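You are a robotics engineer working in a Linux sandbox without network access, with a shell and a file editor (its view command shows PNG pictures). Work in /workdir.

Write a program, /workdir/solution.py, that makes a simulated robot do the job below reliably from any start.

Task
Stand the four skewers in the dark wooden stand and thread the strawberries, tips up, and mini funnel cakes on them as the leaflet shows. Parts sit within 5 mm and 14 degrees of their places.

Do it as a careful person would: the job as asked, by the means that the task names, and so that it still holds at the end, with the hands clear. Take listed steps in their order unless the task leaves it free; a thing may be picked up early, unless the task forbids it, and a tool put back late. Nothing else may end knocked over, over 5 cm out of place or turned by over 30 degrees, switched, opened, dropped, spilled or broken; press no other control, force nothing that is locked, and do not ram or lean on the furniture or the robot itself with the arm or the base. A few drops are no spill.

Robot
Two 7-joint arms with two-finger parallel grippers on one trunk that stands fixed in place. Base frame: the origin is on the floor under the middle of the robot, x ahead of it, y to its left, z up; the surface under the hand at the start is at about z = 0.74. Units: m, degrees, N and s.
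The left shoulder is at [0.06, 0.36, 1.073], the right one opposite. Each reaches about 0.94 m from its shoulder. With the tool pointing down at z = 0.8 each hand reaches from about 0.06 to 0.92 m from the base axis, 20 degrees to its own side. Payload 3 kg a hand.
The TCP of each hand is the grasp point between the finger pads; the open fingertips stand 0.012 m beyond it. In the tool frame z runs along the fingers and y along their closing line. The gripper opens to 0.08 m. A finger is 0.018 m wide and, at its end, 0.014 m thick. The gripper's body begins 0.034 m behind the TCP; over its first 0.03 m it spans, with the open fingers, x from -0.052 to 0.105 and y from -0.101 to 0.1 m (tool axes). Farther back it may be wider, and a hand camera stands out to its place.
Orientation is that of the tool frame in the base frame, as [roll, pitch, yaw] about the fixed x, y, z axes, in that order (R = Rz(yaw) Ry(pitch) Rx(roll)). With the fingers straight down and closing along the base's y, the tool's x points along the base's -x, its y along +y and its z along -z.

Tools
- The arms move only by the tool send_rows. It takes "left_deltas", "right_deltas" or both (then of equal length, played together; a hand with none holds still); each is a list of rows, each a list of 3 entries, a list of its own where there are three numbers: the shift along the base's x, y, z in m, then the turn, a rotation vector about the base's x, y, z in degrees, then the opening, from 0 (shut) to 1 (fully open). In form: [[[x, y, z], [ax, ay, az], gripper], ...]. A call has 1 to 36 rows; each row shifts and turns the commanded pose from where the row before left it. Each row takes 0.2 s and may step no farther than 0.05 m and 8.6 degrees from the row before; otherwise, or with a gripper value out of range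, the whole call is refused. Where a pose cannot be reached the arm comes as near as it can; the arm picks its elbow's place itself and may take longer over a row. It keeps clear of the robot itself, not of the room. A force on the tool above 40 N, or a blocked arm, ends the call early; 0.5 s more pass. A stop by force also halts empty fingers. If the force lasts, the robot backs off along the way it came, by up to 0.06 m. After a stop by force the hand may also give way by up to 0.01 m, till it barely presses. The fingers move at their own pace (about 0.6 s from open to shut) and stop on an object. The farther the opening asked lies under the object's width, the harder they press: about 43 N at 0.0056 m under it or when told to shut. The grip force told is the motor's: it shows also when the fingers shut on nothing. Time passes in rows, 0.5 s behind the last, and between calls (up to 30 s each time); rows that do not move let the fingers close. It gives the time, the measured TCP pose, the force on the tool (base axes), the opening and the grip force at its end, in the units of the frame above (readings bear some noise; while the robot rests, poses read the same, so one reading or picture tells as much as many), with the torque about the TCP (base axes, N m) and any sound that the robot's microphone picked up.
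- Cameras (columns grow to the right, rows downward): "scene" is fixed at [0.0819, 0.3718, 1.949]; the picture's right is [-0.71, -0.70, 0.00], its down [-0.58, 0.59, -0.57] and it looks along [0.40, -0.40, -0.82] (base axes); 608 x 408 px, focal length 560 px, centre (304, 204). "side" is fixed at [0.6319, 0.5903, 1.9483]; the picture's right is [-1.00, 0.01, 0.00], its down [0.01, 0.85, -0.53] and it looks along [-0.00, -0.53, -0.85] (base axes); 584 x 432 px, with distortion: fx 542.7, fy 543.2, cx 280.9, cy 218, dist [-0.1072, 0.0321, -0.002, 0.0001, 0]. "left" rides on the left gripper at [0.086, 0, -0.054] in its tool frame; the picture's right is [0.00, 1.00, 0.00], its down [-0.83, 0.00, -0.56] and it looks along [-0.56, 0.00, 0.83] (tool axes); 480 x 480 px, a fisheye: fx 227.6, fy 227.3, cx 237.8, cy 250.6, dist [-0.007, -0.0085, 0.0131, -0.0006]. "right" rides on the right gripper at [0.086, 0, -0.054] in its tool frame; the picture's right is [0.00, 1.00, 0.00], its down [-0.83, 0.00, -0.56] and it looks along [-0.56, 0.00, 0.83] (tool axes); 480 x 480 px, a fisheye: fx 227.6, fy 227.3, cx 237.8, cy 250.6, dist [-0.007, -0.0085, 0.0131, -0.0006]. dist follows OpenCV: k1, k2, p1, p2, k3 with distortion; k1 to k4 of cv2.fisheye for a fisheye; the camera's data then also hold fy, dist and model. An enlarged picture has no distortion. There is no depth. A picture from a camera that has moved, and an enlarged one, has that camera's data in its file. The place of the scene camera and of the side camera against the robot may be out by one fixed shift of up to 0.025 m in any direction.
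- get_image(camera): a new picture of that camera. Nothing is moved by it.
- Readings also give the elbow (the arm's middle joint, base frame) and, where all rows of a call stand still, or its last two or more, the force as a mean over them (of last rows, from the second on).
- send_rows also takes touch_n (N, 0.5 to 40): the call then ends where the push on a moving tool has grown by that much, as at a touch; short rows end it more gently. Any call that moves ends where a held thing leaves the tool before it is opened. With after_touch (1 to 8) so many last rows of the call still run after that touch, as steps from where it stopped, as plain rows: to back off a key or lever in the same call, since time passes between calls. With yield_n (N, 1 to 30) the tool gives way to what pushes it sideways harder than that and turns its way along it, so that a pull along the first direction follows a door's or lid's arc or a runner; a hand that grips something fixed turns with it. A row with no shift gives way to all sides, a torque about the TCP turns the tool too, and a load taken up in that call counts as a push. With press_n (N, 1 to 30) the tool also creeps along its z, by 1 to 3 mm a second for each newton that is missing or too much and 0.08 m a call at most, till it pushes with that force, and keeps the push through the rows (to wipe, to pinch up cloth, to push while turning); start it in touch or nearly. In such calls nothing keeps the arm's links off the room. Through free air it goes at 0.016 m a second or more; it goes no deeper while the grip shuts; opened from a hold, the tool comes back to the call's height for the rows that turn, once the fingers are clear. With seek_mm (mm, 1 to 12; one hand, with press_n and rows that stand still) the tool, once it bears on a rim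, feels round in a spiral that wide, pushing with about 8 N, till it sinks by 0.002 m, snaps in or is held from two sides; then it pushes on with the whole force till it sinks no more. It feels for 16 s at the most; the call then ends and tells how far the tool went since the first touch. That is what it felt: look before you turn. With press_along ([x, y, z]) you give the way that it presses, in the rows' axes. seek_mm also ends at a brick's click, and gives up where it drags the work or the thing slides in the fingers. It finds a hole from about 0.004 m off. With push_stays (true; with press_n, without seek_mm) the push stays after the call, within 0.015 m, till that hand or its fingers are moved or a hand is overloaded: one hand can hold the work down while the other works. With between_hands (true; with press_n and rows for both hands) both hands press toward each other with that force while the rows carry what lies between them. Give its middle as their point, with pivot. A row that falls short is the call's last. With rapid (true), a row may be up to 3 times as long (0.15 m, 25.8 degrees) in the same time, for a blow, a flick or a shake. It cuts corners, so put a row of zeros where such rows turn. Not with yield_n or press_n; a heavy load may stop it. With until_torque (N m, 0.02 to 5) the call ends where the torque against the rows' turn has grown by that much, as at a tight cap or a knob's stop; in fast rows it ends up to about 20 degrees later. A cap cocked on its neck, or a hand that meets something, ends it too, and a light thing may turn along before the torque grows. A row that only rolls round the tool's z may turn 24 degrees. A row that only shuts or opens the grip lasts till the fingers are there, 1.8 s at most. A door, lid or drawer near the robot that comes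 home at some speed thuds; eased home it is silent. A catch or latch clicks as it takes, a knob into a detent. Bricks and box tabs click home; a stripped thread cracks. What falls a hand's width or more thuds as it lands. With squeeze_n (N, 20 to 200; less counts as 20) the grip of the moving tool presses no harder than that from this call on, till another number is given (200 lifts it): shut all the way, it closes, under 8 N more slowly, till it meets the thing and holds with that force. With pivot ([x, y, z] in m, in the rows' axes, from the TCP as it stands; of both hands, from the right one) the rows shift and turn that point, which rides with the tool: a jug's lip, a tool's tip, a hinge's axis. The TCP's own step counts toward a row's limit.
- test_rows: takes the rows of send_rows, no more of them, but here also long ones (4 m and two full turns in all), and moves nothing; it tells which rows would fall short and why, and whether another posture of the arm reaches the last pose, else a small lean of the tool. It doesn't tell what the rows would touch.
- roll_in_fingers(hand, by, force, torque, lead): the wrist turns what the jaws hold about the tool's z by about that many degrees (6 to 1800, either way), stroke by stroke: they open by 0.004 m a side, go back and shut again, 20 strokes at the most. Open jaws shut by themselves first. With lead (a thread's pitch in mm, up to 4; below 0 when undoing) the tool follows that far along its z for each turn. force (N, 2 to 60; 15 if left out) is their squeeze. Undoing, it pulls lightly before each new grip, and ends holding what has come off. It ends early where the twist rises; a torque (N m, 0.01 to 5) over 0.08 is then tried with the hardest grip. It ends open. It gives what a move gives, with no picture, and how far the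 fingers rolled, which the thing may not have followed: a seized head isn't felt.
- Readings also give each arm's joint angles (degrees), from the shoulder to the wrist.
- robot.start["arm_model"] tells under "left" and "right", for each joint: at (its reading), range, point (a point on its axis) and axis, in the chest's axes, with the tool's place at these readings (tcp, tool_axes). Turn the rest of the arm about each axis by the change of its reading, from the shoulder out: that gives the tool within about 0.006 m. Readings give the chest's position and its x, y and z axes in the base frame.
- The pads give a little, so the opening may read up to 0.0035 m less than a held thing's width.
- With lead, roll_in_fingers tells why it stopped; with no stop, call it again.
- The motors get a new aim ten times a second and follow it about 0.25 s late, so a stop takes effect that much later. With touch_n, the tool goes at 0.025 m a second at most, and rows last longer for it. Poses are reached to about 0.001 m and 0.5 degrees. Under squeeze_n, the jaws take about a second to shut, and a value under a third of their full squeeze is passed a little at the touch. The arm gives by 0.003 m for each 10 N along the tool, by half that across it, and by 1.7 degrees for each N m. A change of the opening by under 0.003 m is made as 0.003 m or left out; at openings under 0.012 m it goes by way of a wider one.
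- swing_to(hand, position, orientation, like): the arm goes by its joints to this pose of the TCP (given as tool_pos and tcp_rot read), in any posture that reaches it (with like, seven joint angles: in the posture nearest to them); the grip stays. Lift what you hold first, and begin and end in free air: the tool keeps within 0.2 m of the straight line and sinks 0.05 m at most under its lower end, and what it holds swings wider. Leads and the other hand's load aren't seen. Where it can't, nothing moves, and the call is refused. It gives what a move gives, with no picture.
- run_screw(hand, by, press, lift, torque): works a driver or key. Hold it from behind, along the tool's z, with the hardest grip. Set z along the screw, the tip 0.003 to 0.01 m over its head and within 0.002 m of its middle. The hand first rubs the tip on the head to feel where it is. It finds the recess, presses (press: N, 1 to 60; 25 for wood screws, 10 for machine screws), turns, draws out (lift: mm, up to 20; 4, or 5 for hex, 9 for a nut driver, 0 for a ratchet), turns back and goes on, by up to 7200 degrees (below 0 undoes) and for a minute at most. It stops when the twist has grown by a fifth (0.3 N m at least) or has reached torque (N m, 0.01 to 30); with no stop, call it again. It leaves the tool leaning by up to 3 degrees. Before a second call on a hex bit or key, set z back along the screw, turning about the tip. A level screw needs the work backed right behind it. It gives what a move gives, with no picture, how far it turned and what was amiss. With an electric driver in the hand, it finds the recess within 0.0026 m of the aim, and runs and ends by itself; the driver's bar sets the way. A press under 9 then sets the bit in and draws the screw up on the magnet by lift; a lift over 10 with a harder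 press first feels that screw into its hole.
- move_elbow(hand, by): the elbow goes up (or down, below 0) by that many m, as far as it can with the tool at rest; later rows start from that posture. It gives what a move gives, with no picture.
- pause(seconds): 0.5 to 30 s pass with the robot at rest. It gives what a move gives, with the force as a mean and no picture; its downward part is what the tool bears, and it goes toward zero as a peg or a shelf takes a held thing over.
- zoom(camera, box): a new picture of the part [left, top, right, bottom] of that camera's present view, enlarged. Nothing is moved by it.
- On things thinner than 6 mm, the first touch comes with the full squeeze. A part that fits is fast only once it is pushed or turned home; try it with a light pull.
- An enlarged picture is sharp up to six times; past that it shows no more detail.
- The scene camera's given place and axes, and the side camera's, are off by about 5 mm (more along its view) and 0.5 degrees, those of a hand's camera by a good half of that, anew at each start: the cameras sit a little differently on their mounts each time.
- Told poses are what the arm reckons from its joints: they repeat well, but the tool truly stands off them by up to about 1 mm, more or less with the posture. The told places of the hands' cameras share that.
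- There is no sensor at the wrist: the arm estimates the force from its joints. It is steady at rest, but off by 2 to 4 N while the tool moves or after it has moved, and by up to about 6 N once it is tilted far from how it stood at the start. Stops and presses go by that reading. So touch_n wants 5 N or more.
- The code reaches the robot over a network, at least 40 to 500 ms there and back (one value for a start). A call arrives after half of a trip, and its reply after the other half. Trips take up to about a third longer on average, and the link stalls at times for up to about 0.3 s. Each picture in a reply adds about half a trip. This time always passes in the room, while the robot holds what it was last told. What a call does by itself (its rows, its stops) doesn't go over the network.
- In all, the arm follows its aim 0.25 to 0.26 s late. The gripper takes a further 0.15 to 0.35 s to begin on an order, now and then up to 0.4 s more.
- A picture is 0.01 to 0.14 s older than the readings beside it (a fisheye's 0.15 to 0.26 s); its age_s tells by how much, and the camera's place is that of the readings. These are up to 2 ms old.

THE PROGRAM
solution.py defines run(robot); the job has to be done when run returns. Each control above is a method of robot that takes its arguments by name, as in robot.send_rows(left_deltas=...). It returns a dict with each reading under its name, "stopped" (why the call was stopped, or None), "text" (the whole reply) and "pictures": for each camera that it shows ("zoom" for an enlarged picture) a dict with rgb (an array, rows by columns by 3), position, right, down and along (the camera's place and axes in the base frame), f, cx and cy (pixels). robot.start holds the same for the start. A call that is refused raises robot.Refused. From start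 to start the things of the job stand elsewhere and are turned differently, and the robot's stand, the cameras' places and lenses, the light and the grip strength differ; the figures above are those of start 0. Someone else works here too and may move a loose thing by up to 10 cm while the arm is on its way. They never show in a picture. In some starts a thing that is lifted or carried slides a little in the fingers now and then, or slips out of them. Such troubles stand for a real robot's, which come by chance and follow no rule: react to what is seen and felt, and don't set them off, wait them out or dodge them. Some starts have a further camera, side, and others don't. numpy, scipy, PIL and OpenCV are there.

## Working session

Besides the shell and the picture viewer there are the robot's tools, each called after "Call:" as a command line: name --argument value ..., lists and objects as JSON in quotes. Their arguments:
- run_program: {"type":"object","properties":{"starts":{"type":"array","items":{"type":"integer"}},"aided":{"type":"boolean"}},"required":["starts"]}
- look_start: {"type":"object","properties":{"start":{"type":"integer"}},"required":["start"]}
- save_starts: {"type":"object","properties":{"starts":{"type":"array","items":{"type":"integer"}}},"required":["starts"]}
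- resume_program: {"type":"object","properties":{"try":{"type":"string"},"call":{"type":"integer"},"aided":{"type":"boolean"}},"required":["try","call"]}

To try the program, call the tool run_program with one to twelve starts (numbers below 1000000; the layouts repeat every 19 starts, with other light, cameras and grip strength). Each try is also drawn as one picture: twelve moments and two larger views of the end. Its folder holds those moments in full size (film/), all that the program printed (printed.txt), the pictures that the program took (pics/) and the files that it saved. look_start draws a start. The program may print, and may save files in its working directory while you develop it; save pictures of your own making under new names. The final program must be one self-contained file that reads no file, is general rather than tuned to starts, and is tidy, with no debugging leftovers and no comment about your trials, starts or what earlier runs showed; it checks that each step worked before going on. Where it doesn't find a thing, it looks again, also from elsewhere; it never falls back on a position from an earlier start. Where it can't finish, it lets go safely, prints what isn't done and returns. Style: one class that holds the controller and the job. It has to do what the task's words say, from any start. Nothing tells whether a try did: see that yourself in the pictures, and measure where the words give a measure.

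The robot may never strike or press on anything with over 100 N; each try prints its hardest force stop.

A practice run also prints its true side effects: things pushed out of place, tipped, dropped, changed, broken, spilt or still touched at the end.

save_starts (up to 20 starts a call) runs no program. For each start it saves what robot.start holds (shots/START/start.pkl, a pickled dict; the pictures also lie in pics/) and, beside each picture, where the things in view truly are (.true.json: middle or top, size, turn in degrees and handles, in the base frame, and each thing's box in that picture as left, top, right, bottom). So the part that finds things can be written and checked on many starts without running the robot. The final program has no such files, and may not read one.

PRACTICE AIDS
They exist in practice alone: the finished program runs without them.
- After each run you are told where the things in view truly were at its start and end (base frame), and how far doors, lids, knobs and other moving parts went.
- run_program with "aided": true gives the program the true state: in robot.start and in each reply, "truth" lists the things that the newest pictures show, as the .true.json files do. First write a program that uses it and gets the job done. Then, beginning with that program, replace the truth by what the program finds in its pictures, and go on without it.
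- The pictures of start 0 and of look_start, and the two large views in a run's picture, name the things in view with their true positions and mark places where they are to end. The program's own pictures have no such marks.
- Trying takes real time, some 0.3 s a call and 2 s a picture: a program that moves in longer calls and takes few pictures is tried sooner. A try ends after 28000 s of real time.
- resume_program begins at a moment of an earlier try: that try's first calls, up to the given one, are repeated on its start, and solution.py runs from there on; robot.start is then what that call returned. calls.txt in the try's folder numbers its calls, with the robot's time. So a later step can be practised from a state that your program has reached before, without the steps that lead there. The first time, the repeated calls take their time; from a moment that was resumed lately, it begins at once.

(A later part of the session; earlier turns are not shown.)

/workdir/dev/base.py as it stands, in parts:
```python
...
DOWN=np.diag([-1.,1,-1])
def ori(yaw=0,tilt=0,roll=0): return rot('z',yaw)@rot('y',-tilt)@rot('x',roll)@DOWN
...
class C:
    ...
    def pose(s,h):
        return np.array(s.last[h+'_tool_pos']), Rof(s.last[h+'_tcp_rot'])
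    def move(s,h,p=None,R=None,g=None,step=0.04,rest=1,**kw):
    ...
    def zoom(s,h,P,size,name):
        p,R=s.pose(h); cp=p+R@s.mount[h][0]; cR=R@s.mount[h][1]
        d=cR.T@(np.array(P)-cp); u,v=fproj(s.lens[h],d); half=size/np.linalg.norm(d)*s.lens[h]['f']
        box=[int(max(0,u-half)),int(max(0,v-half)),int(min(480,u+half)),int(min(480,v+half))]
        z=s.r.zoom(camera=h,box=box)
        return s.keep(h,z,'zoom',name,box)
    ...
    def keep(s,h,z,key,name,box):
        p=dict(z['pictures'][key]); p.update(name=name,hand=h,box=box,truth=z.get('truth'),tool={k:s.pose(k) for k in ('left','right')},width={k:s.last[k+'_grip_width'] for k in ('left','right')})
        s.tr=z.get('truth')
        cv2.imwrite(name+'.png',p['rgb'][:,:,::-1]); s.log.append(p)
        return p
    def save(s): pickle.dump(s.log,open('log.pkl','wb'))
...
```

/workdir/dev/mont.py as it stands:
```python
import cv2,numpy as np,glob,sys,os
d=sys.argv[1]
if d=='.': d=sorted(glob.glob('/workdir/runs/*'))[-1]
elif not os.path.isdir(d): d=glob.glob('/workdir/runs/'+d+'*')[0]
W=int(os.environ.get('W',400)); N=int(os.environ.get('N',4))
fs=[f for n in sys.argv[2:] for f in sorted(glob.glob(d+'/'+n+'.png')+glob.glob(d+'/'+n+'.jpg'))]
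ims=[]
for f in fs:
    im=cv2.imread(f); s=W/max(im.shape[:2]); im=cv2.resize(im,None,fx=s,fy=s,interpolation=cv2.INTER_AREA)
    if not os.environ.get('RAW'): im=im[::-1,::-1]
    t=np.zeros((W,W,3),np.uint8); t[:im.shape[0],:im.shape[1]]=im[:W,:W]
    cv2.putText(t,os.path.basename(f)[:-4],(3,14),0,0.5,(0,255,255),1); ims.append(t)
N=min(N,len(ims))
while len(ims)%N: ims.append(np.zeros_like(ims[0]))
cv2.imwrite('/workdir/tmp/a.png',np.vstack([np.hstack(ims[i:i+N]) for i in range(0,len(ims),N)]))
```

```bash
cd /workdir; cat > dev/e6.py <<'EOF'
def run(robot):
    c=C(robot); t0=time.time()
    import io,contextlib
    def mv(*a,**k):
        with contextlib.redirect_stdout(io.StringIO()): c.move(*a,**k)
    def grip(h,ws,**kw):
        c.g[h]=ws[-1]/80
        c.last=robot.send_rows(**{h+'_deltas':[[[0,0,0],[0,0,0],w/80] for w in ws]},**kw)
        return c.last[h+'_grip_width']*1000,c.last[h+'_grip_force']
    def rd(h):
        r=robot.pause(seconds=0.5); return r[h+'_grip_width']*1000,r[h+'_grip_force']
    f=lambda x:'%.1f/%.1f'%x
    T=[t for t in c.tr if t['tilt']==0 and t['centre'][2]>0.758 and 'skewer' not in t['name']]
    sq = {'squeeze_n':20} if robot.start['left_tool_pos'][0]<0.46 else {}
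    out=[]
    for kind,h,sy,w1,ds in (('berry','left',0.36,38.4,[0.7,1.0,1.3,1.6,0.9]),('cake','right',-0.36,51.5,[1.5,2.5,3.5,2.0])):
        ts=[t for t in T if kind in t['name'] and np.hypot(t['centre'][0]-0.06,t['centre'][1]-sy)<0.78]
        for t,dl in zip(ts,ds):
            P=np.array([*t['centre'][:2],0.7655])
            mv(h,[*c.cmd[h][0][:2],0.93],DOWN,g=0.8); mv(h,[*P[:2],0.93]); mv(h,P)
            w=w1; s=[]; tt=c.last['t']
            while True:
                x=grip(h,[w+4,w,w],**sq); s.append('%.1f>'%w+f(x))
                if x[1]>0.7 or w<w1-6: break
                w-=0.4 if kind=='berry' else 0.7
            print(kind,'yaw',t['yaw'],'sq',sq,' '.join(s[-4:]),'| hold',*[f(rd(h)) for i in range(2)],'dt %.1f'%((c.last['t']-tt)/len(s)))
            w0=x[0]+x[1]/(3.5 if kind=='berry' else 1.2)
            for rep in range(2):
                print('    w0 %.1f cmd %.1f'%(w0,w0-dl),f(grip(h,[w+4,w0-dl],**sq)),*[f(rd(h)) for i in range(4)])
            print('    probe',f(grip(h,[w+4,w,w],**sq)))
            grip(h,[64])
        mv(h,[*c.cmd[h][0][:2],0.95])
    print('real',time.time()-t0)
EOF
cat dev/base.py dev/e6.py > solution.py
```

```text
(no output)
```

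Call:
run_program --starts '[3,6]' --aided true

```text
start 3: the program ran to its end; ended at 278 s after 205 calls; force stops 1, the hardest at 54 N; side effects: none; picture: runs/008_start3/film.png
truly, at the start (base frame, m): bamboo skewer middle [0.55, 0.075, 0.818], turned -90.0 degrees; cored strawberry middle [0.592, 0.445, 0.756], turned -7.0 degrees; mini funnel cake middle [0.472, -0.238, 0.748], turned 162.0 degrees; cored strawberry middle [0.558, 0.166, 0.769], turned -137.0 degrees; bamboo skewer middle [0.55, 0.005, 0.818], turned -90.0 degrees; mini funnel cake middle [0.573, -0.35, 0.76], turned -94.0 degrees; cored strawberry middle [0.582, 0.29, 0.769], turned 159.0 degrees; mini funnel cake middle [0.592, -0.487, 0.748], turned -79.0 degrees; bamboo skewer middle [0.55, -0.065, 0.818], turned -90.0 degrees; mini funnel cake middle [0.608, -0.246, 0.76], turned 80.0 degrees; cored strawberry middle [0.733, 0.371, 0.769], turned 167.0 degrees; mini funnel cake middle [0.78, -0.38, 0.76], turned 33.0 degrees; bamboo skewer middle [0.55, -0.135, 0.818], turned -90.0 degrees; cored strawberry middle [0.652, 0.308, 0.769], turned 33.0 degrees; mini funnel cake middle [0.78, -0.273, 0.76], turned -48.0 degrees; cored strawberry middle [0.659, 0.38, 0.769], turned 17.0 degrees
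truly, at the end (base frame, m): bamboo skewer middle [0.548, 0.078, 0.818], turned -90.0 degrees; cored strawberry middle [0.592, 0.445, 0.756], turned -7.0 degrees; mini funnel cake middle [0.472, -0.238, 0.748], turned 162.0 degrees; cored strawberry middle [0.558, 0.166, 0.769], turned -137.0 degrees; bamboo skewer middle [0.55, 0.005, 0.818], turned -90.0 degrees; mini funnel cake middle [0.573, -0.35, 0.76], turned -94.0 degrees; cored strawberry middle [0.582, 0.29, 0.769], turned 159.0 degrees; mini funnel cake middle [0.592, -0.487, 0.748], turned -79.0 degrees; bamboo skewer middle [0.55, -0.065, 0.818], turned -90.0 degrees; mini funnel cake middle [0.608, -0.246, 0.76], turned 78.0 degrees; cored strawberry middle [0.733, 0.372, 0.769], turned 167.0 degrees; mini funnel cake middle [0.78, -0.38, 0.76], turned 34.0 degrees; bamboo skewer middle [0.55, -0.135, 0.818], turned -90.0 degrees; cored strawberry middle [0.652, 0.308, 0.769], turned 33.0 degrees; mini funnel cake middle [0.78, -0.272, 0.76], turned -48.0 degrees; cored strawberry middle [0.659, 0.381, 0.769], turned 17.0 degrees
berry yaw -137.0 sq {'squeeze_n': 20} 33.2>33.3/0.2 32.8>32.3/0.0 32.4>32.3/0.1 32.0>32.3/0.2 | hold 32.3/0.1 32.3/0.1 dt 1.6
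    w0 32.4 cmd 31.7 31.4/0.0 31.4/0.1 31.4/0.0 31.4/0.0 31.4/0.0
    w0 32.4 cmd 31.7 31.4/0.1 31.4/0.1 31.4/0.0 31.4/0.0 31.4/0.2
    probe 32.3/0.1
berry yaw 159.0 sq {'squeeze_n': 20} 38.0>38.4/0.1 37.6>37.8/0.6 37.2>37.8/0.4 36.8>36.2/3.7 | hold 36.2/4.2 36.2/4.1 dt 1.5
    w0 37.3 cmd 36.3 37.0/2.0 37.0/1.9 37.0/2.2 37.0/1.9 37.0/1.8
    w0 37.3 cmd 36.3 36.8/2.8 36.8/2.3 36.8/2.6 36.8/2.3 36.8/2.6
    probe 37.1/1.9
berry yaw 167.0 sq {'squeeze_n': 20} 38.0>38.2/0.2 37.6>37.4/0.7 37.2>37.8/0.6 36.8>37.1/1.9 | hold 37.1/1.4 37.1/1.0 dt 1.7
    w0 37.6 cmd 36.3 37.0/1.8 37.0/2.3 37.0/2.1 37.0/2.2 37.0/1.9
    w0 37.6 cmd 36.3 36.8/2.3 36.8/2.6 36.8/2.7 36.8/2.3 36.8/2.9
    probe 37.1/1.8
berry yaw 33.0 sq {'squeeze_n': 20} 37.6>37.3/0.1 37.2>37.3/0.0 36.8>37.1/0.1 36.4>36.8/0.9 | hold 36.8/1.0 36.8/0.5 dt 1.7
    w0 37.1 cmd 35.5 34.6/4.5 34.6/4.0 34.6/4.2 34.6/4.1 34.6/4.3
    w0 37.1 cmd 35.5 35.7/0.4 35.7/1.2 35.7/1.3 35.7/0.5 35.7/1.2
    probe 36.6/0.1
berry yaw 17.0 sq {'squeeze_n': 20} 36.8>36.8/0.0 36.4>37.0/0.1 36.0>36.2/0.6 35.6>35.7/1.0 | hold 35.5/1.8 35.5/1.3 dt 1.7
    w0 36.0 cmd 35.1 35.4/2.3 35.4/2.3 35.4/2.4 35.4/2.4 35.4/2.4
    w0 36.0 cmd 35.1 34.6/5.0 34.6/5.1 34.6/4.8 34.6/4.8 34.6/4.3
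    probe 35.8/0.7
cake yaw -94.0 sq {'squeeze_n': 20} 51.5>52.0/0.0 50.8>49.3/1.9 | hold 49.3/1.7 49.3/1.9 dt 1.5
    w0 50.9 cmd 49.4 49.9/2.8 49.8/2.0 49.8/1.9 49.8/1.6 49.8/1.9
    w0 50.9 cmd 49.4 48.5/1.9 48.5/2.3 48.5/2.1 48.5/2.6 48.5/2.4
    probe 51.0/1.9
cake yaw 80.0 sq {'squeeze_n': 20} 51.5>51.0/0.6 50.8>51.2/0.1 50.1>49.0/3.3 | hold 49.0/2.5 49.0/3.3 dt 1.5
    w0 51.8 cmd 49.2 49.9/2.9 49.9/2.8 49.9/3.2 49.9/3.1 49.8/2.5
    w0 51.8 cmd 49.2 49.8/2.7 49.8/2.6 49.8/2.0 49.6/2.3 49.8/2.5
    probe 48.3/2.1
cake yaw 33.0 sq {'squeeze_n': 20} 51.5>51.8/2.0 | hold 51.8/1.7 51.8/1.9 dt 1.5
    w0 53.5 cmd 50.0 50.6/2.0 50.7/2.1 50.7/2.2 50.6/2.1 50.6/2.0
    w0 53.5 cmd 50.0 50.4/2.3 50.4/2.3 50.4/2.7 50.6/3.0 50.4/2.5
    probe 51.8/1.7
cake yaw -48.0 sq {'squeeze_n': 20} 51.5>51.8/0.0 50.8>50.9/0.1 50.1>50.9/2.9 | hold 50.9/2.6 50.9/2.5 dt 1.6
    w0 53.3 cmd 51.3 50.9/0.1 50.9/0.2 50.9/0.5 50.9/0.1 50.9/0.6
    w0 53.3 cmd 51.3 50.9/0.1 50.9/0.1 50.9/0.1 50.9/0.1 50.9/0.0
    probe 50.7/2.8
real 548.2712669372559

start 6: the program ran to its end; ended at 303 s after 193 calls; force stops 3, the hardest at 52 N; side effects: skewer berry broken; skewer berry broken; picture: runs/008_start6/film.png
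truly, at the start (base frame, m): bamboo skewer middle [0.55, 0.025, 0.818], turned -90.0 degrees; cored strawberry middle [0.588, 0.297, 0.769], turned -175.0 degrees; mini funnel cake middle [0.579, -0.267, 0.76], turned 159.0 degrees; cored strawberry middle [0.471, 0.107, 0.757], turned -102.0 degrees; bamboo skewer middle [0.55, -0.045, 0.818], turned -90.0 degrees; mini funnel cake middle [0.602, -0.373, 0.76], turned -23.0 degrees; cored strawberry middle [0.531, 0.135, 0.769], turned 114.0 degrees; mini funnel cake middle [0.595, -0.451, 0.76], turned 44.0 degrees; bamboo skewer middle [0.55, -0.115, 0.818], turned -90.0 degrees; mini funnel cake middle [0.779, -0.307, 0.76], turned 59.0 degrees; cored strawberry middle [0.76, 0.171, 0.769], turned -17.0 degrees; mini funnel cake middle [0.69, -0.379, 0.76], turned 178.0 degrees; bamboo skewer middle [0.55, -0.185, 0.818], turned -90.0 degrees; cored strawberry middle [0.675, 0.222, 0.769], turned 57.0 degrees; mini funnel cake middle [0.744, -0.457, 0.76], turned 105.0 degrees; cored strawberry middle [0.681, 0.336, 0.769], turned -172.0 degrees
truly, at the end (base frame, m): bamboo skewer middle [0.55, 0.025, 0.818], turned -90.0 degrees; cored strawberry middle [0.588, 0.298, 0.769], turned -176.0 degrees; mini funnel cake middle [0.579, -0.267, 0.76], turned 160.0 degrees; cored strawberry middle [0.471, 0.107, 0.757], turned -102.0 degrees; bamboo skewer middle [0.55, -0.045, 0.818], turned -90.0 degrees; mini funnel cake middle [0.602, -0.373, 0.76], turned -22.0 degrees; cored strawberry middle [0.531, 0.135, 0.769], turned 114.0 degrees; mini funnel cake middle [0.595, -0.451, 0.76], turned 45.0 degrees; bamboo skewer middle [0.55, -0.115, 0.818], turned -90.0 degrees; mini funnel cake middle [0.779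, -0.307, 0.76], turned 58.0 degrees; cored strawberry middle [0.76, 0.171, 0.769], turned -17.0 degrees; mini funnel cake middle [0.69, -0.379, 0.76], turned 178.0 degrees; bamboo skewer middle [0.55, -0.185, 0.818], turned -90.0 degrees; cored strawberry middle [0.675, 0.222, 0.769], turned 58.0 degrees; mini funnel cake middle [0.744, -0.457, 0.76], turned 105.0 degrees; cored strawberry middle [0.681, 0.337, 0.769], turned -172.0 degrees
berry yaw -175.0 sq {} 37.6>38.0/0.0 37.2>37.0/0.1 36.8>37.0/0.0 36.4>36.3/1.4 | hold 36.3/1.1 36.3/1.2 dt 1.8
    w0 36.7 cmd 36.0 35.0/4.5 35.0/4.8 35.0/4.4 35.0/4.1 35.0/4.6
    w0 36.7 cmd 36.0 36.3/1.3 36.3/0.8 36.3/0.8 36.3/1.1 36.3/1.5
    probe 36.6/1.3
berry yaw 114.0 sq {} 38.0>38.6/0.0 37.6>37.6/0.1 37.2>37.3/0.0 36.8>37.3/0.9 | hold 37.3/0.9 37.3/0.9 dt 1.8
    w0 37.6 cmd 36.6 36.6/1.3 36.6/1.5 36.6/1.4 36.6/1.4 36.6/1.6
    w0 37.6 cmd 36.6 37.0/0.6 37.0/0.5 37.0/0.8 37.0/1.0 37.0/1.1
    probe 37.0/0.8
berry yaw -17.0 sq {} 38.4>38.0/0.5 38.0>38.0/0.2 37.6>37.6/1.0 | hold 37.6/1.3 37.6/1.3 dt 1.9
    w0 37.9 cmd 36.6 32.0/17.1 36.0/0.1 36.0/0.0 36.0/0.0 36.0/0.0
    w0 37.9 cmd 36.6 36.0/0.1 36.0/0.0 36.0/0.0 36.0/0.1 36.0/0.1
    probe 38.0/0.0
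berry yaw 57.0 sq {} 34.8>35.3/0.0 34.4>34.3/0.5 34.0>34.3/0.7 33.6>33.7/1.8 | hold 33.7/1.8 33.7/1.8 dt 1.9
    w0 34.2 cmd 32.6 29.0/20.5 32.7/0.0 32.7/0.1 32.7/0.2 32.7/0.0
    w0 34.2 cmd 32.6 32.7/0.1 32.7/0.1 32.7/0.0 32.7/0.0 32.7/0.0
    probe 33.7/0.0
berry yaw -172.0 sq {} 38.4>38.6/0.1 38.0>37.6/0.0 37.6>37.6/0.0 37.2>37.0/1.3 | hold 37.0/1.3 37.0/1.0 dt 1.8
    w0 37.4 cmd 36.5 36.6/2.0 36.6/1.5 36.6/1.8 36.6/1.3 36.6/1.8
    w0 37.4 cmd 36.5 35.6/5.0 35.6/4.9 35.6/4.5 35.6/4.6 35.6/5.1
    probe 37.6/0.1
cake yaw 159.0 sq {} 51.5>52.1/0.2 50.8>51.2/0.9 | hold 51.2/1.1 51.2/1.5 dt 1.7
    w0 52.0 cmd 50.5 50.8/2.0 50.8/1.9 50.8/2.0 50.8/2.0 50.8/1.9
    w0 52.0 cmd 50.5 48.8/1.9 48.8/1.7 48.8/1.9 48.8/2.3 48.8/2.1
    probe 51.2/1.7
cake yaw -23.0 sq {} 51.5>51.5/1.4 | hold 51.5/1.3 51.5/0.9 dt 1.8
    w0 52.7 cmd 50.2 48.5/2.2 48.5/1.4 48.5/1.8 48.5/1.6 48.5/1.9
    w0 52.7 cmd 50.2 48.8/1.7 48.8/1.7 48.5/1.3 48.5/2.1 48.5/2.1
    probe 51.5/0.1
cake yaw 44.0 sq {} 51.5>51.5/0.2 50.8>50.5/0.1 50.1>50.5/0.8 | hold 50.5/0.7 50.5/0.8 dt 1.8
    w0 51.2 cmd 47.7 48.2/1.9 48.2/1.9 48.2/1.9 48.2/2.3 48.2/2.7
    w0 51.2 cmd 47.7 47.9/4.0 47.9/4.8 48.2/4.6 47.9/4.8 47.9/5.2
    probe 50.2/0.2
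cake yaw 59.0 sq {} 51.5>51.8/1.7 | hold 51.8/2.0 51.8/2.5 dt 1.8
    w0 53.2 cmd 51.2 51.5/1.9 51.5/2.0 51.5/1.6 51.5/1.6 51.5/2.1
    w0 53.2 cmd 51.2 49.5/1.4 49.5/1.8 49.5/1.9 49.5/2.2 49.5/1.7
    probe 51.8/1.0
real 662.4409260749817
```

```bash
cd /workdir; ls runs
```

```text
002_start0
003_start0
004_start0
005_start0
006_start0
007_start0
008_start3
008_start6
```

```bash
cd /workdir
cat > dev/e7.py <<'EOF'
def run(robot):
    import io,contextlib
    t0=time.time()
    with contextlib.redirect_stdout(io.StringIO()): go(robot)
    print('real',time.time()-t0)
def go(robot):
    c=C(robot); T=list(c.tr)
    sk=np.array([t['centre'] for t in T if 'skewer' in t['name']]); S=sk.mean(0)+[0.14,0,0]; S[2]=0.786
    SH={'left':np.array([0.06,0.36]),'right':np.array([0.06,-0.36])}
    PARK={'left':[0.40,0.55,1.05],'right':[0.40,-0.62,1.05]}
    def box(h,b,name): return c.keep(h,robot.zoom(camera=h,box=b),'zoom',name,b)
    def lim(h,p):
        p=np.array(p,float); d=p[:2]-SH[h]; n=np.linalg.norm(d)
        if n>0.77: p[:2]=SH[h]+d/n*0.77
        return p
    for h,o,ys in (('right','left',(-0.5,-0.3,-0.1)),('left','right',(0.4,0.2,0.0))):
        c.move(o,PARK[o],DOWN)
        for i,y in enumerate(ys):
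            c.move(h,[0.54,y,1.04],DOWN); c.zoom(h,[0.6,y,0.76],0.2,f'sur_{h}_{i}')
            if i!=1: box(h,[110,290,370,400],f'fin_{h}_{i}')
        base=S+([-0.03,0,0.16] if h=='right' else [-0.1,0.15,0.16]); y0=0 if h=='right' else -45
        for i,(d,yaw,tilt,roll) in enumerate([((0,0,0),0,0,0),((-0.08,0,0),0,0,0),((0,0.04,0),60,0,0),((0,-0.04,0.0),-70,0,0),((0,0,0.05),0,22,0),((-0.05,0,0.03),0,-22,0),((0,0,0.04),0,0,22),((0,0,0.04),0,0,-22)]):
            c.move(h,lim(h,base+d),ori(y0+yaw,tilt,roll)); c.zoom(h,S,0.12,f'cal_{h}_{i}')
        if h=='right':
            for k,P in enumerate(sk[np.argsort(sk[:,1])][::3]):
                for j,d in enumerate([(0,0,0.1),(0,0.07,0.1)]):
                    c.move(h,P+d,DOWN); c.zoom(h,P,0.07,f'sk{k}_{j}')
        for k,t in enumerate(T):
            if ('cake' if h=='right' else 'berry') not in t['name']: continue
            P=np.array(t['centre'])
            for j,d in enumerate([(0.03,0),(-0.03,0.11),(-0.03,-0.11)]):
                p=lim(h,[min(P[0]+d[0],0.80),P[1]+d[1],0.92]); c.move(h,p,DOWN)
                q=c.zoom(h,P,0.045,f"{t['name'][-4:]}{k}_{j}"); q['thing']=t
    for q in c.log: q['all']=T
    c.save()
    import glob,os
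    for f in glob.glob('*.png'): os.remove(f)
EOF
cat dev/base.py dev/e7.py > solution.py; df -h /workdir | tail -1
```

```text
/dev/vda        252G  1.6G   80G   2% /
```

Call:
run_program --starts '[19,21,22,26,27,28,30,33,35]' --aided true

```text
start 19: the program ran to its end; ended at 202 s after 130 calls; force stops 0; side effects: none; picture: runs/009_start19/film.png
truly, at the start (base frame, m): bamboo skewer middle [0.6, -0.075, 0.818], turned -90.0 degrees; cored strawberry middle [0.533, 0.02, 0.763], turned -136.0 degrees; mini funnel cake middle [0.516, -0.332, 0.748], turned -105.0 degrees; cored strawberry middle [0.621, 0.041, 0.769], turned 99.0 degrees; bamboo skewer middle [0.6, -0.145, 0.818], turned -90.0 degrees; mini funnel cake middle [0.588, -0.445, 0.76], turned -175.0 degrees; cored strawberry middle [0.64, 0.246, 0.769], turned -172.0 degrees; mini funnel cake middle [0.652, -0.533, 0.76], turned -157.0 degrees; bamboo skewer middle [0.6, -0.215, 0.818], turned -90.0 degrees; mini funnel cake middle [0.666, -0.423, 0.76], turned 102.0 degrees; cored strawberry middle [0.842, 0.081, 0.769], turned 72.0 degrees; mini funnel cake middle [0.843, -0.496, 0.76], turned -36.0 degrees; bamboo skewer middle [0.6, -0.285, 0.818], turned -90.0 degrees; cored strawberry middle [0.683, 0.046, 0.769], turned -7.0 degrees; mini funnel cake middle [0.737, -0.597, 0.76], turned -48.0 degrees; cored strawberry middle [0.767, 0.141, 0.769], turned -138.0 degrees
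truly, at the end (base frame, m): bamboo skewer middle [0.6, -0.075, 0.818], turned -90.0 degrees; cored strawberry middle [0.533, 0.02, 0.763], turned -136.0 degrees; mini funnel cake middle [0.516, -0.332, 0.748], turned -105.0 degrees; cored strawberry middle [0.621, 0.041, 0.769], turned 99.0 degrees; bamboo skewer middle [0.6, -0.145, 0.818], turned -90.0 degrees; mini funnel cake middle [0.588, -0.445, 0.76], turned -175.0 degrees; cored strawberry middle [0.64, 0.246, 0.769], turned -172.0 degrees; mini funnel cake middle [0.652, -0.533, 0.76], turned -157.0 degrees; bamboo skewer middle [0.6, -0.215, 0.818], turned -90.0 degrees; mini funnel cake middle [0.666, -0.423, 0.76], turned 102.0 degrees; cored strawberry middle [0.842, 0.081, 0.769], turned 72.0 degrees; mini funnel cake middle [0.843, -0.496, 0.76], turned -36.0 degrees; bamboo skewer middle [0.6, -0.285, 0.818], turned -90.0 degrees; cored strawberry middle [0.683, 0.046, 0.769], turned -7.0 degrees; mini funnel cake middle [0.737, -0.597, 0.76], turned -48.0 degrees; cored strawberry middle [0.767, 0.141, 0.769], turned -138.0 degrees
real 158.7054045200348

start 21: the program ran to its end; ended at 157 s after 130 calls; force stops 0; side effects: none; picture: runs/009_start21/film.png
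truly, at the start (base frame, m): bamboo skewer middle [0.55, 0.025, 0.818], turned -90.0 degrees; cored strawberry middle [0.485, 0.178, 0.763], turned 59.0 degrees; mini funnel cake middle [0.463, -0.22, 0.748], turned 159.0 degrees; cored strawberry middle [0.477, 0.082, 0.757], turned -48.0 degrees; bamboo skewer middle [0.55, -0.045, 0.818], turned -90.0 degrees; mini funnel cake middle [0.602, -0.373, 0.76], turned -23.0 degrees; cored strawberry middle [0.603, 0.366, 0.763], turned -56.0 degrees; mini funnel cake middle [0.609, -0.522, 0.756], turned 65.0 degrees; bamboo skewer middle [0.55, -0.115, 0.818], turned -90.0 degrees; mini funnel cake middle [0.72, -0.308, 0.76], turned -100.0 degrees; cored strawberry middle [0.767, 0.326, 0.769], turned -56.0 degrees; mini funnel cake middle [0.774, -0.43, 0.76], turned -64.0 degrees; bamboo skewer middle [0.55, -0.185, 0.818], turned -90.0 degrees; cored strawberry middle [0.624, 0.217, 0.769], turned 155.0 degrees; mini funnel cake middle [0.708, -0.52, 0.757], turned 67.0 degrees; cored strawberry middle [0.7, 0.169, 0.769], turned -17.0 degrees
truly, at the end (base frame, m): bamboo skewer middle [0.55, 0.025, 0.818], turned -90.0 degrees; cored strawberry middle [0.485, 0.178, 0.763], turned 59.0 degrees; mini funnel cake middle [0.463, -0.22, 0.748], turned 159.0 degrees; cored strawberry middle [0.477, 0.082, 0.757], turned -48.0 degrees; bamboo skewer middle [0.55, -0.045, 0.818], turned -90.0 degrees; mini funnel cake middle [0.602, -0.373, 0.76], turned -23.0 degrees; cored strawberry middle [0.603, 0.366, 0.763], turned -56.0 degrees; mini funnel cake middle [0.609, -0.522, 0.756], turned 65.0 degrees; bamboo skewer middle [0.55, -0.115, 0.818], turned -90.0 degrees; mini funnel cake middle [0.72, -0.308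, 0.76], turned -100.0 degrees; cored strawberry middle [0.767, 0.326, 0.769], turned -56.0 degrees; mini funnel cake middle [0.774, -0.43, 0.76], turned -64.0 degrees; bamboo skewer middle [0.55, -0.185, 0.818], turned -90.0 degrees; cored strawberry middle [0.624, 0.217, 0.769], turned 155.0 degrees; mini funnel cake middle [0.708, -0.52, 0.757], turned 67.0 degrees; cored strawberry middle [0.7, 0.169, 0.769], turned -17.0 degrees
real 129.38247299194336

start 22: the program ran to its end; ended at 169 s after 130 calls; force stops 0; side effects: none; picture: runs/009_start22/film.png
truly, at the start (base frame, m): bamboo skewer middle [0.55, 0.075, 0.818], turned -90.0 degrees; cored strawberry middle [0.592, 0.445, 0.756], turned -7.0 degrees; mini funnel cake middle [0.472, -0.238, 0.748], turned 162.0 degrees; cored strawberry middle [0.558, 0.166, 0.769], turned -137.0 degrees; bamboo skewer middle [0.55, 0.005, 0.818], turned -90.0 degrees; mini funnel cake middle [0.573, -0.35, 0.76], turned -94.0 degrees; cored strawberry middle [0.582, 0.29, 0.769], turned 159.0 degrees; mini funnel cake middle [0.592, -0.487, 0.748], turned -79.0 degrees; bamboo skewer middle [0.55, -0.065, 0.818], turned -90.0 degrees; mini funnel cake middle [0.608, -0.246, 0.76], turned 80.0 degrees; cored strawberry middle [0.733, 0.371, 0.769], turned 167.0 degrees; mini funnel cake middle [0.78, -0.38, 0.76], turned 33.0 degrees; bamboo skewer middle [0.55, -0.135, 0.818], turned -90.0 degrees; cored strawberry middle [0.652, 0.308, 0.769], turned 33.0 degrees; mini funnel cake middle [0.78, -0.273, 0.76], turned -48.0 degrees; cored strawberry middle [0.659, 0.38, 0.769], turned 17.0 degrees
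truly, at the end (base frame, m): bamboo skewer middle [0.55, 0.075, 0.818], turned -90.0 degrees; cored strawberry middle [0.592, 0.445, 0.756], turned -7.0 degrees; mini funnel cake middle [0.472, -0.238, 0.748], turned 162.0 degrees; cored strawberry middle [0.558, 0.166, 0.769], turned -137.0 degrees; bamboo skewer middle [0.55, 0.005, 0.818], turned -90.0 degrees; mini funnel cake middle [0.573, -0.35, 0.76], turned -94.0 degrees; cored strawberry middle [0.582, 0.29, 0.769], turned 159.0 degrees; mini funnel cake middle [0.592, -0.487, 0.748], turned -79.0 degrees; bamboo skewer middle [0.55, -0.065, 0.818], turned -90.0 degrees; mini funnel cake middle [0.608, -0.246, 0.76], turned 80.0 degrees; cored strawberry middle [0.733, 0.371, 0.769], turned 167.0 degrees; mini funnel cake middle [0.78, -0.38, 0.76], turned 33.0 degrees; bamboo skewer middle [0.55, -0.135, 0.818], turned -90.0 degrees; cored strawberry middle [0.652, 0.308, 0.769], turned 33.0 degrees; mini funnel cake middle [0.78, -0.273, 0.76], turned -48.0 degrees; cored strawberry middle [0.659, 0.38, 0.769], turned 17.0 degrees
real 139.31478190422058

start 26: the program ran to its end; ended at 149 s after 130 calls; force stops 0; side effects: none; picture: runs/009_start26/film.png
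truly, at the start (base frame, m): bamboo skewer middle [0.6, 0.025, 0.818], turned -90.0 degrees; cored strawberry middle [0.585, 0.101, 0.769], turned 165.0 degrees; mini funnel cake middle [0.522, -0.245, 0.748], turned -61.0 degrees; cored strawberry middle [0.519, 0.13, 0.757], turned -108.0 degrees; bamboo skewer middle [0.6, -0.045, 0.818], turned -90.0 degrees; mini funnel cake middle [0.646, -0.426, 0.76], turned -18.0 degrees; cored strawberry middle [0.649, 0.267, 0.769], turned -62.0 degrees; mini funnel cake middle [0.624, -0.522, 0.756], turned 3.0 degrees; bamboo skewer middle [0.6, -0.115, 0.818], turned -90.0 degrees; mini funnel cake middle [0.736, -0.348, 0.76], turned 81.0 degrees; cored strawberry middle [0.707, 0.395, 0.756], turned 0.0 degrees; mini funnel cake middle [0.843, -0.371, 0.76], turned 127.0 degrees; bamboo skewer middle [0.6, -0.185, 0.818], turned -90.0 degrees; cored strawberry middle [0.748, 0.181, 0.769], turned 9.0 degrees; mini funnel cake middle [0.734, -0.439, 0.76], turned -109.0 degrees; cored strawberry middle [0.822, 0.294, 0.769], turned -44.0 degrees
truly, at the end (base frame, m): bamboo skewer middle [0.6, 0.025, 0.818], turned -90.0 degrees; cored strawberry middle [0.585, 0.101, 0.769], turned 165.0 degrees; mini funnel cake middle [0.522, -0.245, 0.748], turned -61.0 degrees; cored strawberry middle [0.519, 0.13, 0.757], turned -108.0 degrees; bamboo skewer middle [0.6, -0.045, 0.818], turned -90.0 degrees; mini funnel cake middle [0.646, -0.426, 0.76], turned -18.0 degrees; cored strawberry middle [0.649, 0.267, 0.769], turned -62.0 degrees; mini funnel cake middle [0.624, -0.522, 0.756], turned 3.0 degrees; bamboo skewer middle [0.6, -0.115, 0.818], turned -90.0 degrees; mini funnel cake middle [0.736, -0.348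, 0.76], turned 81.0 degrees; cored strawberry middle [0.707, 0.395, 0.756], turned 0.0 degrees; mini funnel cake middle [0.843, -0.371, 0.76], turned 127.0 degrees; bamboo skewer middle [0.6, -0.185, 0.818], turned -90.0 degrees; cored strawberry middle [0.748, 0.181, 0.769], turned 9.0 degrees; mini funnel cake middle [0.734, -0.439, 0.76], turned -109.0 degrees; cored strawberry middle [0.822, 0.294, 0.769], turned -44.0 degrees
real 130.21371412277222

start 27: the program ran to its end; ended at 137 s after 130 calls; force stops 0; side effects: none; picture: runs/009_start27/film.png
truly, at the start (base frame, m): bamboo skewer middle [0.55, -0.125, 0.818], turned -90.0 degrees; cored strawberry middle [0.604, 0.079, 0.769], turned 176.0 degrees; mini funnel cake middle [0.507, -0.441, 0.76], turned -32.0 degrees; cored strawberry middle [0.457, -0.011, 0.756], turned -100.0 degrees; bamboo skewer middle [0.55, -0.195, 0.818], turned -90.0 degrees; mini funnel cake middle [0.556, -0.516, 0.76], turned -90.0 degrees; cored strawberry middle [0.601, 0.181, 0.769], turned 134.0 degrees; mini funnel cake middle [0.582, -0.675, 0.755], turned 55.0 degrees; bamboo skewer middle [0.55, -0.265, 0.818], turned -90.0 degrees; mini funnel cake middle [0.684, -0.512, 0.76], turned 126.0 degrees; cored strawberry middle [0.629, 0.024, 0.769], turned 170.0 degrees; mini funnel cake middle [0.788, -0.54, 0.76], turned 31.0 degrees; bamboo skewer middle [0.55, -0.335, 0.818], turned -90.0 degrees; cored strawberry middle [0.79, 0.029, 0.769], turned -150.0 degrees; mini funnel cake middle [0.724, -0.622, 0.76], turned 163.0 degrees; cored strawberry middle [0.69, 0.087, 0.769], turned 50.0 degrees
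truly, at the end (base frame, m): bamboo skewer middle [0.55, -0.125, 0.818], turned -90.0 degrees; cored strawberry middle [0.604, 0.079, 0.769], turned 176.0 degrees; mini funnel cake middle [0.507, -0.441, 0.76], turned -32.0 degrees; cored strawberry middle [0.457, -0.011, 0.756], turned -100.0 degrees; bamboo skewer middle [0.55, -0.195, 0.818], turned -90.0 degrees; mini funnel cake middle [0.556, -0.516, 0.76], turned -90.0 degrees; cored strawberry middle [0.601, 0.181, 0.769], turned 134.0 degrees; mini funnel cake middle [0.582, -0.675, 0.755], turned 55.0 degrees; bamboo skewer middle [0.55, -0.265, 0.818], turned -90.0 degrees; mini funnel cake middle [0.684, -0.512, 0.76], turned 126.0 degrees; cored strawberry middle [0.629, 0.024, 0.769], turned 170.0 degrees; mini funnel cake middle [0.788, -0.54, 0.76], turned 31.0 degrees; bamboo skewer middle [0.55, -0.335, 0.818], turned -90.0 degrees; cored strawberry middle [0.79, 0.029, 0.769], turned -150.0 degrees; mini funnel cake middle [0.724, -0.622, 0.76], turned 163.0 degrees; cored strawberry middle [0.69, 0.087, 0.769], turned 50.0 degrees
real 122.14698386192322

start 28: the program ran to its end; ended at 142 s after 130 calls; force stops 0; side effects: none; picture: runs/009_start28/film.png
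truly, at the start (base frame, m): bamboo skewer middle [0.55, -0.075, 0.818], turned -90.0 degrees; cored strawberry middle [0.602, 0.096, 0.769], turned 47.0 degrees; mini funnel cake middle [0.494, -0.364, 0.758], turned 4.0 degrees; cored strawberry middle [0.454, -0.013, 0.757], turned -27.0 degrees; bamboo skewer middle [0.55, -0.145, 0.818], turned -90.0 degrees; mini funnel cake middle [0.496, -0.453, 0.759], turned -13.0 degrees; cored strawberry middle [0.577, 0.01, 0.769], turned 145.0 degrees; mini funnel cake middle [0.555, -0.599, 0.76], turned -150.0 degrees; bamboo skewer middle [0.55, -0.215, 0.818], turned -90.0 degrees; mini funnel cake middle [0.769, -0.402, 0.76], turned 28.0 degrees; cored strawberry middle [0.696, 0.191, 0.769], turned -170.0 degrees; mini funnel cake middle [0.733, -0.621, 0.756], turned -54.0 degrees; bamboo skewer middle [0.55, -0.285, 0.818], turned -90.0 degrees; cored strawberry middle [0.64, 0.177, 0.769], turned -87.0 degrees; mini funnel cake middle [0.783, -0.498, 0.76], turned 44.0 degrees; cored strawberry middle [0.786, 0.235, 0.769], turned 88.0 degrees
truly, at the end (base frame, m): bamboo skewer middle [0.55, -0.075, 0.818], turned -90.0 degrees; cored strawberry middle [0.602, 0.096, 0.769], turned 47.0 degrees; mini funnel cake middle [0.494, -0.364, 0.758], turned 4.0 degrees; cored strawberry middle [0.454, -0.013, 0.757], turned -27.0 degrees; bamboo skewer middle [0.55, -0.145, 0.818], turned -90.0 degrees; mini funnel cake middle [0.496, -0.453, 0.759], turned -13.0 degrees; cored strawberry middle [0.577, 0.01, 0.769], turned 145.0 degrees; mini funnel cake middle [0.555, -0.599, 0.76], turned -150.0 degrees; bamboo skewer middle [0.55, -0.215, 0.818], turned -90.0 degrees; mini funnel cake middle [0.769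, -0.402, 0.76], turned 28.0 degrees; cored strawberry middle [0.696, 0.191, 0.769], turned -170.0 degrees; mini funnel cake middle [0.733, -0.621, 0.756], turned -54.0 degrees; bamboo skewer middle [0.55, -0.285, 0.818], turned -90.0 degrees; cored strawberry middle [0.64, 0.177, 0.769], turned -87.0 degrees; mini funnel cake middle [0.783, -0.498, 0.76], turned 44.0 degrees; cored strawberry middle [0.786, 0.235, 0.769], turned 88.0 degrees
real 124.55528044700623

start 30: the program ran to its end; ended at 148 s after 130 calls; force stops 0; side effects: none; picture: runs/009_start30/film.png
truly, at the start (base frame, m): bamboo skewer middle [0.55, -0.075, 0.818], turned -90.0 degrees; cored strawberry middle [0.538, 0.073, 0.769], turned -146.0 degrees; mini funnel cake middle [0.477, -0.326, 0.754], turned 92.0 degrees; cored strawberry middle [0.483, -0.004, 0.763], turned -52.0 degrees; bamboo skewer middle [0.55, -0.145, 0.818], turned -90.0 degrees; mini funnel cake middle [0.566, -0.501, 0.76], turned -56.0 degrees; cored strawberry middle [0.602, 0.142, 0.769], turned 160.0 degrees; mini funnel cake middle [0.575, -0.644, 0.748], turned -7.0 degrees; bamboo skewer middle [0.55, -0.215, 0.818], turned -90.0 degrees; mini funnel cake middle [0.697, -0.401, 0.76], turned 111.0 degrees; cored strawberry middle [0.697, 0.041, 0.769], turned 111.0 degrees; mini funnel cake middle [0.69, -0.479, 0.76], turned 178.0 degrees; bamboo skewer middle [0.55, -0.285, 0.818], turned -90.0 degrees; cored strawberry middle [0.701, 0.108, 0.769], turned -15.0 degrees; mini funnel cake middle [0.732, -0.621, 0.756], turned -20.0 degrees; cored strawberry middle [0.753, 0.179, 0.769], turned 91.0 degrees
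truly, at the end (base frame, m): bamboo skewer middle [0.55, -0.075, 0.818], turned -90.0 degrees; cored strawberry middle [0.538, 0.073, 0.769], turned -146.0 degrees; mini funnel cake middle [0.477, -0.326, 0.754], turned 92.0 degrees; cored strawberry middle [0.483, -0.004, 0.763], turned -52.0 degrees; bamboo skewer middle [0.55, -0.145, 0.818], turned -90.0 degrees; mini funnel cake middle [0.566, -0.501, 0.76], turned -56.0 degrees; cored strawberry middle [0.602, 0.142, 0.769], turned 160.0 degrees; mini funnel cake middle [0.575, -0.644, 0.748], turned -7.0 degrees; bamboo skewer middle [0.55, -0.215, 0.818], turned -90.0 degrees; mini funnel cake middle [0.697, -0.401, 0.76], turned 111.0 degrees; cored strawberry middle [0.697, 0.041, 0.769], turned 111.0 degrees; mini funnel cake middle [0.69, -0.479, 0.76], turned 178.0 degrees; bamboo skewer middle [0.55, -0.285, 0.818], turned -90.0 degrees; cored strawberry middle [0.701, 0.108, 0.769], turned -15.0 degrees; mini funnel cake middle [0.732, -0.621, 0.756], turned -20.0 degrees; cored strawberry middle [0.753, 0.179, 0.769], turned 91.0 degrees
real 132.2172713279724

start 33: the program ran to its end; ended at 139 s after 130 calls; force stops 0; side effects: none; picture: runs/009_start33/film.png
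truly, at the start (base frame, m): bamboo skewer middle [0.55, 0.075, 0.818], turned -90.0 degrees; cored strawberry middle [0.594, 0.443, 0.756], turned -35.0 degrees; mini funnel cake middle [0.559, -0.214, 0.76], turned 30.0 degrees; cored strawberry middle [0.52, 0.136, 0.769], turned 70.0 degrees; bamboo skewer middle [0.55, 0.005, 0.818], turned -90.0 degrees; mini funnel cake middle [0.582, -0.36, 0.76], turned -13.0 degrees; cored strawberry middle [0.57, 0.194, 0.769], turned 90.0 degrees; mini funnel cake middle [0.605, -0.449, 0.76], turned -120.0 degrees; bamboo skewer middle [0.55, -0.065, 0.818], turned -90.0 degrees; mini funnel cake middle [0.785, -0.284, 0.76], turned -2.0 degrees; cored strawberry middle [0.679, 0.231, 0.769], turned -147.0 degrees; mini funnel cake middle [0.725, -0.356, 0.76], turned -105.0 degrees; bamboo skewer middle [0.55, -0.135, 0.818], turned -90.0 degrees; cored strawberry middle [0.774, 0.215, 0.769], turned 143.0 degrees; mini funnel cake middle [0.783, -0.449, 0.76], turned -55.0 degrees; cored strawberry middle [0.687, 0.298, 0.769], turned -44.0 degrees
truly, at the end (base frame, m): bamboo skewer middle [0.55, 0.075, 0.818], turned -90.0 degrees; cored strawberry middle [0.594, 0.443, 0.756], turned -35.0 degrees; mini funnel cake middle [0.559, -0.214, 0.76], turned 30.0 degrees; cored strawberry middle [0.52, 0.136, 0.769], turned 70.0 degrees; bamboo skewer middle [0.55, 0.005, 0.818], turned -90.0 degrees; mini funnel cake middle [0.582, -0.36, 0.76], turned -13.0 degrees; cored strawberry middle [0.57, 0.194, 0.769], turned 90.0 degrees; mini funnel cake middle [0.605, -0.449, 0.76], turned -120.0 degrees; bamboo skewer middle [0.55, -0.065, 0.818], turned -90.0 degrees; mini funnel cake middle [0.785, -0.284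, 0.76], turned -2.0 degrees; cored strawberry middle [0.679, 0.231, 0.769], turned -147.0 degrees; mini funnel cake middle [0.725, -0.356, 0.76], turned -105.0 degrees; bamboo skewer middle [0.55, -0.135, 0.818], turned -90.0 degrees; cored strawberry middle [0.774, 0.215, 0.769], turned 143.0 degrees; mini funnel cake middle [0.783, -0.449, 0.76], turned -55.0 degrees; cored strawberry middle [0.687, 0.298, 0.769], turned -44.0 degrees
real 122.00440955162048

start 35: the program ran to its end; ended at 162 s after 130 calls; force stops 0; side effects: none; picture: runs/009_start35/film.png
truly, at the start (base frame, m): bamboo skewer middle [0.55, 0.075, 0.818], turned -90.0 degrees; cored strawberry middle [0.485, 0.115, 0.763], turned 62.0 degrees; mini funnel cake middle [0.494, -0.199, 0.758], turned -3.0 degrees; cored strawberry middle [0.478, 0.232, 0.757], turned 141.0 degrees; bamboo skewer middle [0.55, 0.005, 0.818], turned -90.0 degrees; mini funnel cake middle [0.575, -0.314, 0.76], turned 71.0 degrees; cored strawberry middle [0.582, 0.36, 0.769], turned -12.0 degrees; mini funnel cake middle [0.585, -0.465, 0.758], turned -116.0 degrees; bamboo skewer middle [0.55, -0.065, 0.818], turned -90.0 degrees; mini funnel cake middle [0.764, -0.301, 0.76], turned 163.0 degrees; cored strawberry middle [0.726, 0.211, 0.769], turned 87.0 degrees; mini funnel cake middle [0.677, -0.284, 0.76], turned -27.0 degrees; bamboo skewer middle [0.55, -0.135, 0.818], turned -90.0 degrees; cored strawberry middle [0.757, 0.282, 0.769], turned 93.0 degrees; mini funnel cake middle [0.722, -0.451, 0.76], turned -85.0 degrees; cored strawberry middle [0.625, 0.274, 0.769], turned 2.0 degrees
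truly, at the end (base frame, m): bamboo skewer middle [0.55, 0.075, 0.818], turned -90.0 degrees; cored strawberry middle [0.485, 0.115, 0.763], turned 62.0 degrees; mini funnel cake middle [0.494, -0.199, 0.758], turned -3.0 degrees; cored strawberry middle [0.478, 0.232, 0.757], turned 141.0 degrees; bamboo skewer middle [0.55, 0.005, 0.818], turned -90.0 degrees; mini funnel cake middle [0.575, -0.314, 0.76], turned 71.0 degrees; cored strawberry middle [0.582, 0.36, 0.769], turned -12.0 degrees; mini funnel cake middle [0.585, -0.465, 0.758], turned -116.0 degrees; bamboo skewer middle [0.55, -0.065, 0.818], turned -90.0 degrees; mini funnel cake middle [0.764, -0.301, 0.76], turned 163.0 degrees; cored strawberry middle [0.726, 0.211, 0.769], turned 87.0 degrees; mini funnel cake middle [0.677, -0.284, 0.76], turned -27.0 degrees; bamboo skewer middle [0.55, -0.135, 0.818], turned -90.0 degrees; cored strawberry middle [0.757, 0.282, 0.769], turned 93.0 degrees; mini funnel cake middle [0.722, -0.451, 0.76], turned -85.0 degrees; cored strawberry middle [0.625, 0.274, 0.769], turned 2.0 degrees
real 136.80492997169495
```

```bash
cd /workdir; ls runs; du -sh runs
```

```text
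002_start0
003_start0
004_start0
005_start0
006_start0
007_start0
008_start3
008_start6
009_start19
009_start21
009_start22
009_start26
009_start27
009_start28
009_start30
009_start33
009_start35
732M	runs
```

```bash
cd /workdir
cat > dev/ds.py <<'EOF'
import pickle,glob,numpy as np,cv2
np.set_printoptions(precision=2,suppress=True,linewidth=200)
STARTS=[19,21,22,26,27,28,30,33,35]
def load(s): return pickle.load(open(f'/workdir/runs/009_start{s}/log.pkl','rb'))
def mont(ims,N=6,W=300,out='/workdir/tmp/a.png',labels=None,H=None):
    T=[]; H=H or W
    for i,im in enumerate(ims):
        if im.ndim==2: im=np.dstack([im]*3)
        im=np.clip(im,0,255).astype(np.uint8)
        s=min(W/im.shape[1],H/im.shape[0]); im=cv2.resize(im,None,fx=s,fy=s,interpolation=cv2.INTER_AREA)[:H,:W,::-1]
        t=np.zeros((H,W,3),np.uint8); t[:im.shape[0],:im.shape[1]]=im
        if labels: cv2.putText(t,str(labels[i]),(3,12),0,0.42,(0,255,255),1)
        T.append(t)
    N=min(N,len(T))
    while len(T)%N: T.append(np.zeros_like(T[0]))
    cv2.imwrite(out,np.vstack([np.hstack(T[i:i+N]) for i in range(0,len(T),N)]))
EOF
python3 -c "
import sys; sys.path.insert(0,'dev')
from ds import *
ims=[];lab=[]
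for s in (21,26,28,30):
    for p in load(s):
        if p['name'].startswith('sur'): ims.append(p['rgb'][::-1,::-1]); lab.append(str(s)+p['name'])
mont(ims,6,290,labels=lab)
ims=[];lab=[]
for s in STARTS:
  for p in load(s):
    t=p.get('thing')
    if t and (t['tilt']>10 and p['name'][-1]=='1' or p['name'] in('erry3_0','cake5_0','cake6_2','erry1_2','sk0_1')): ims.append(p['rgb'][::-1,::-1]); lab.append(str(s)+p['name']+' T%d'%t['tilt'])
mont(ims[:40],8,220,labels=lab,out='tmp/b.png')
"
```

```text
(no output)
```

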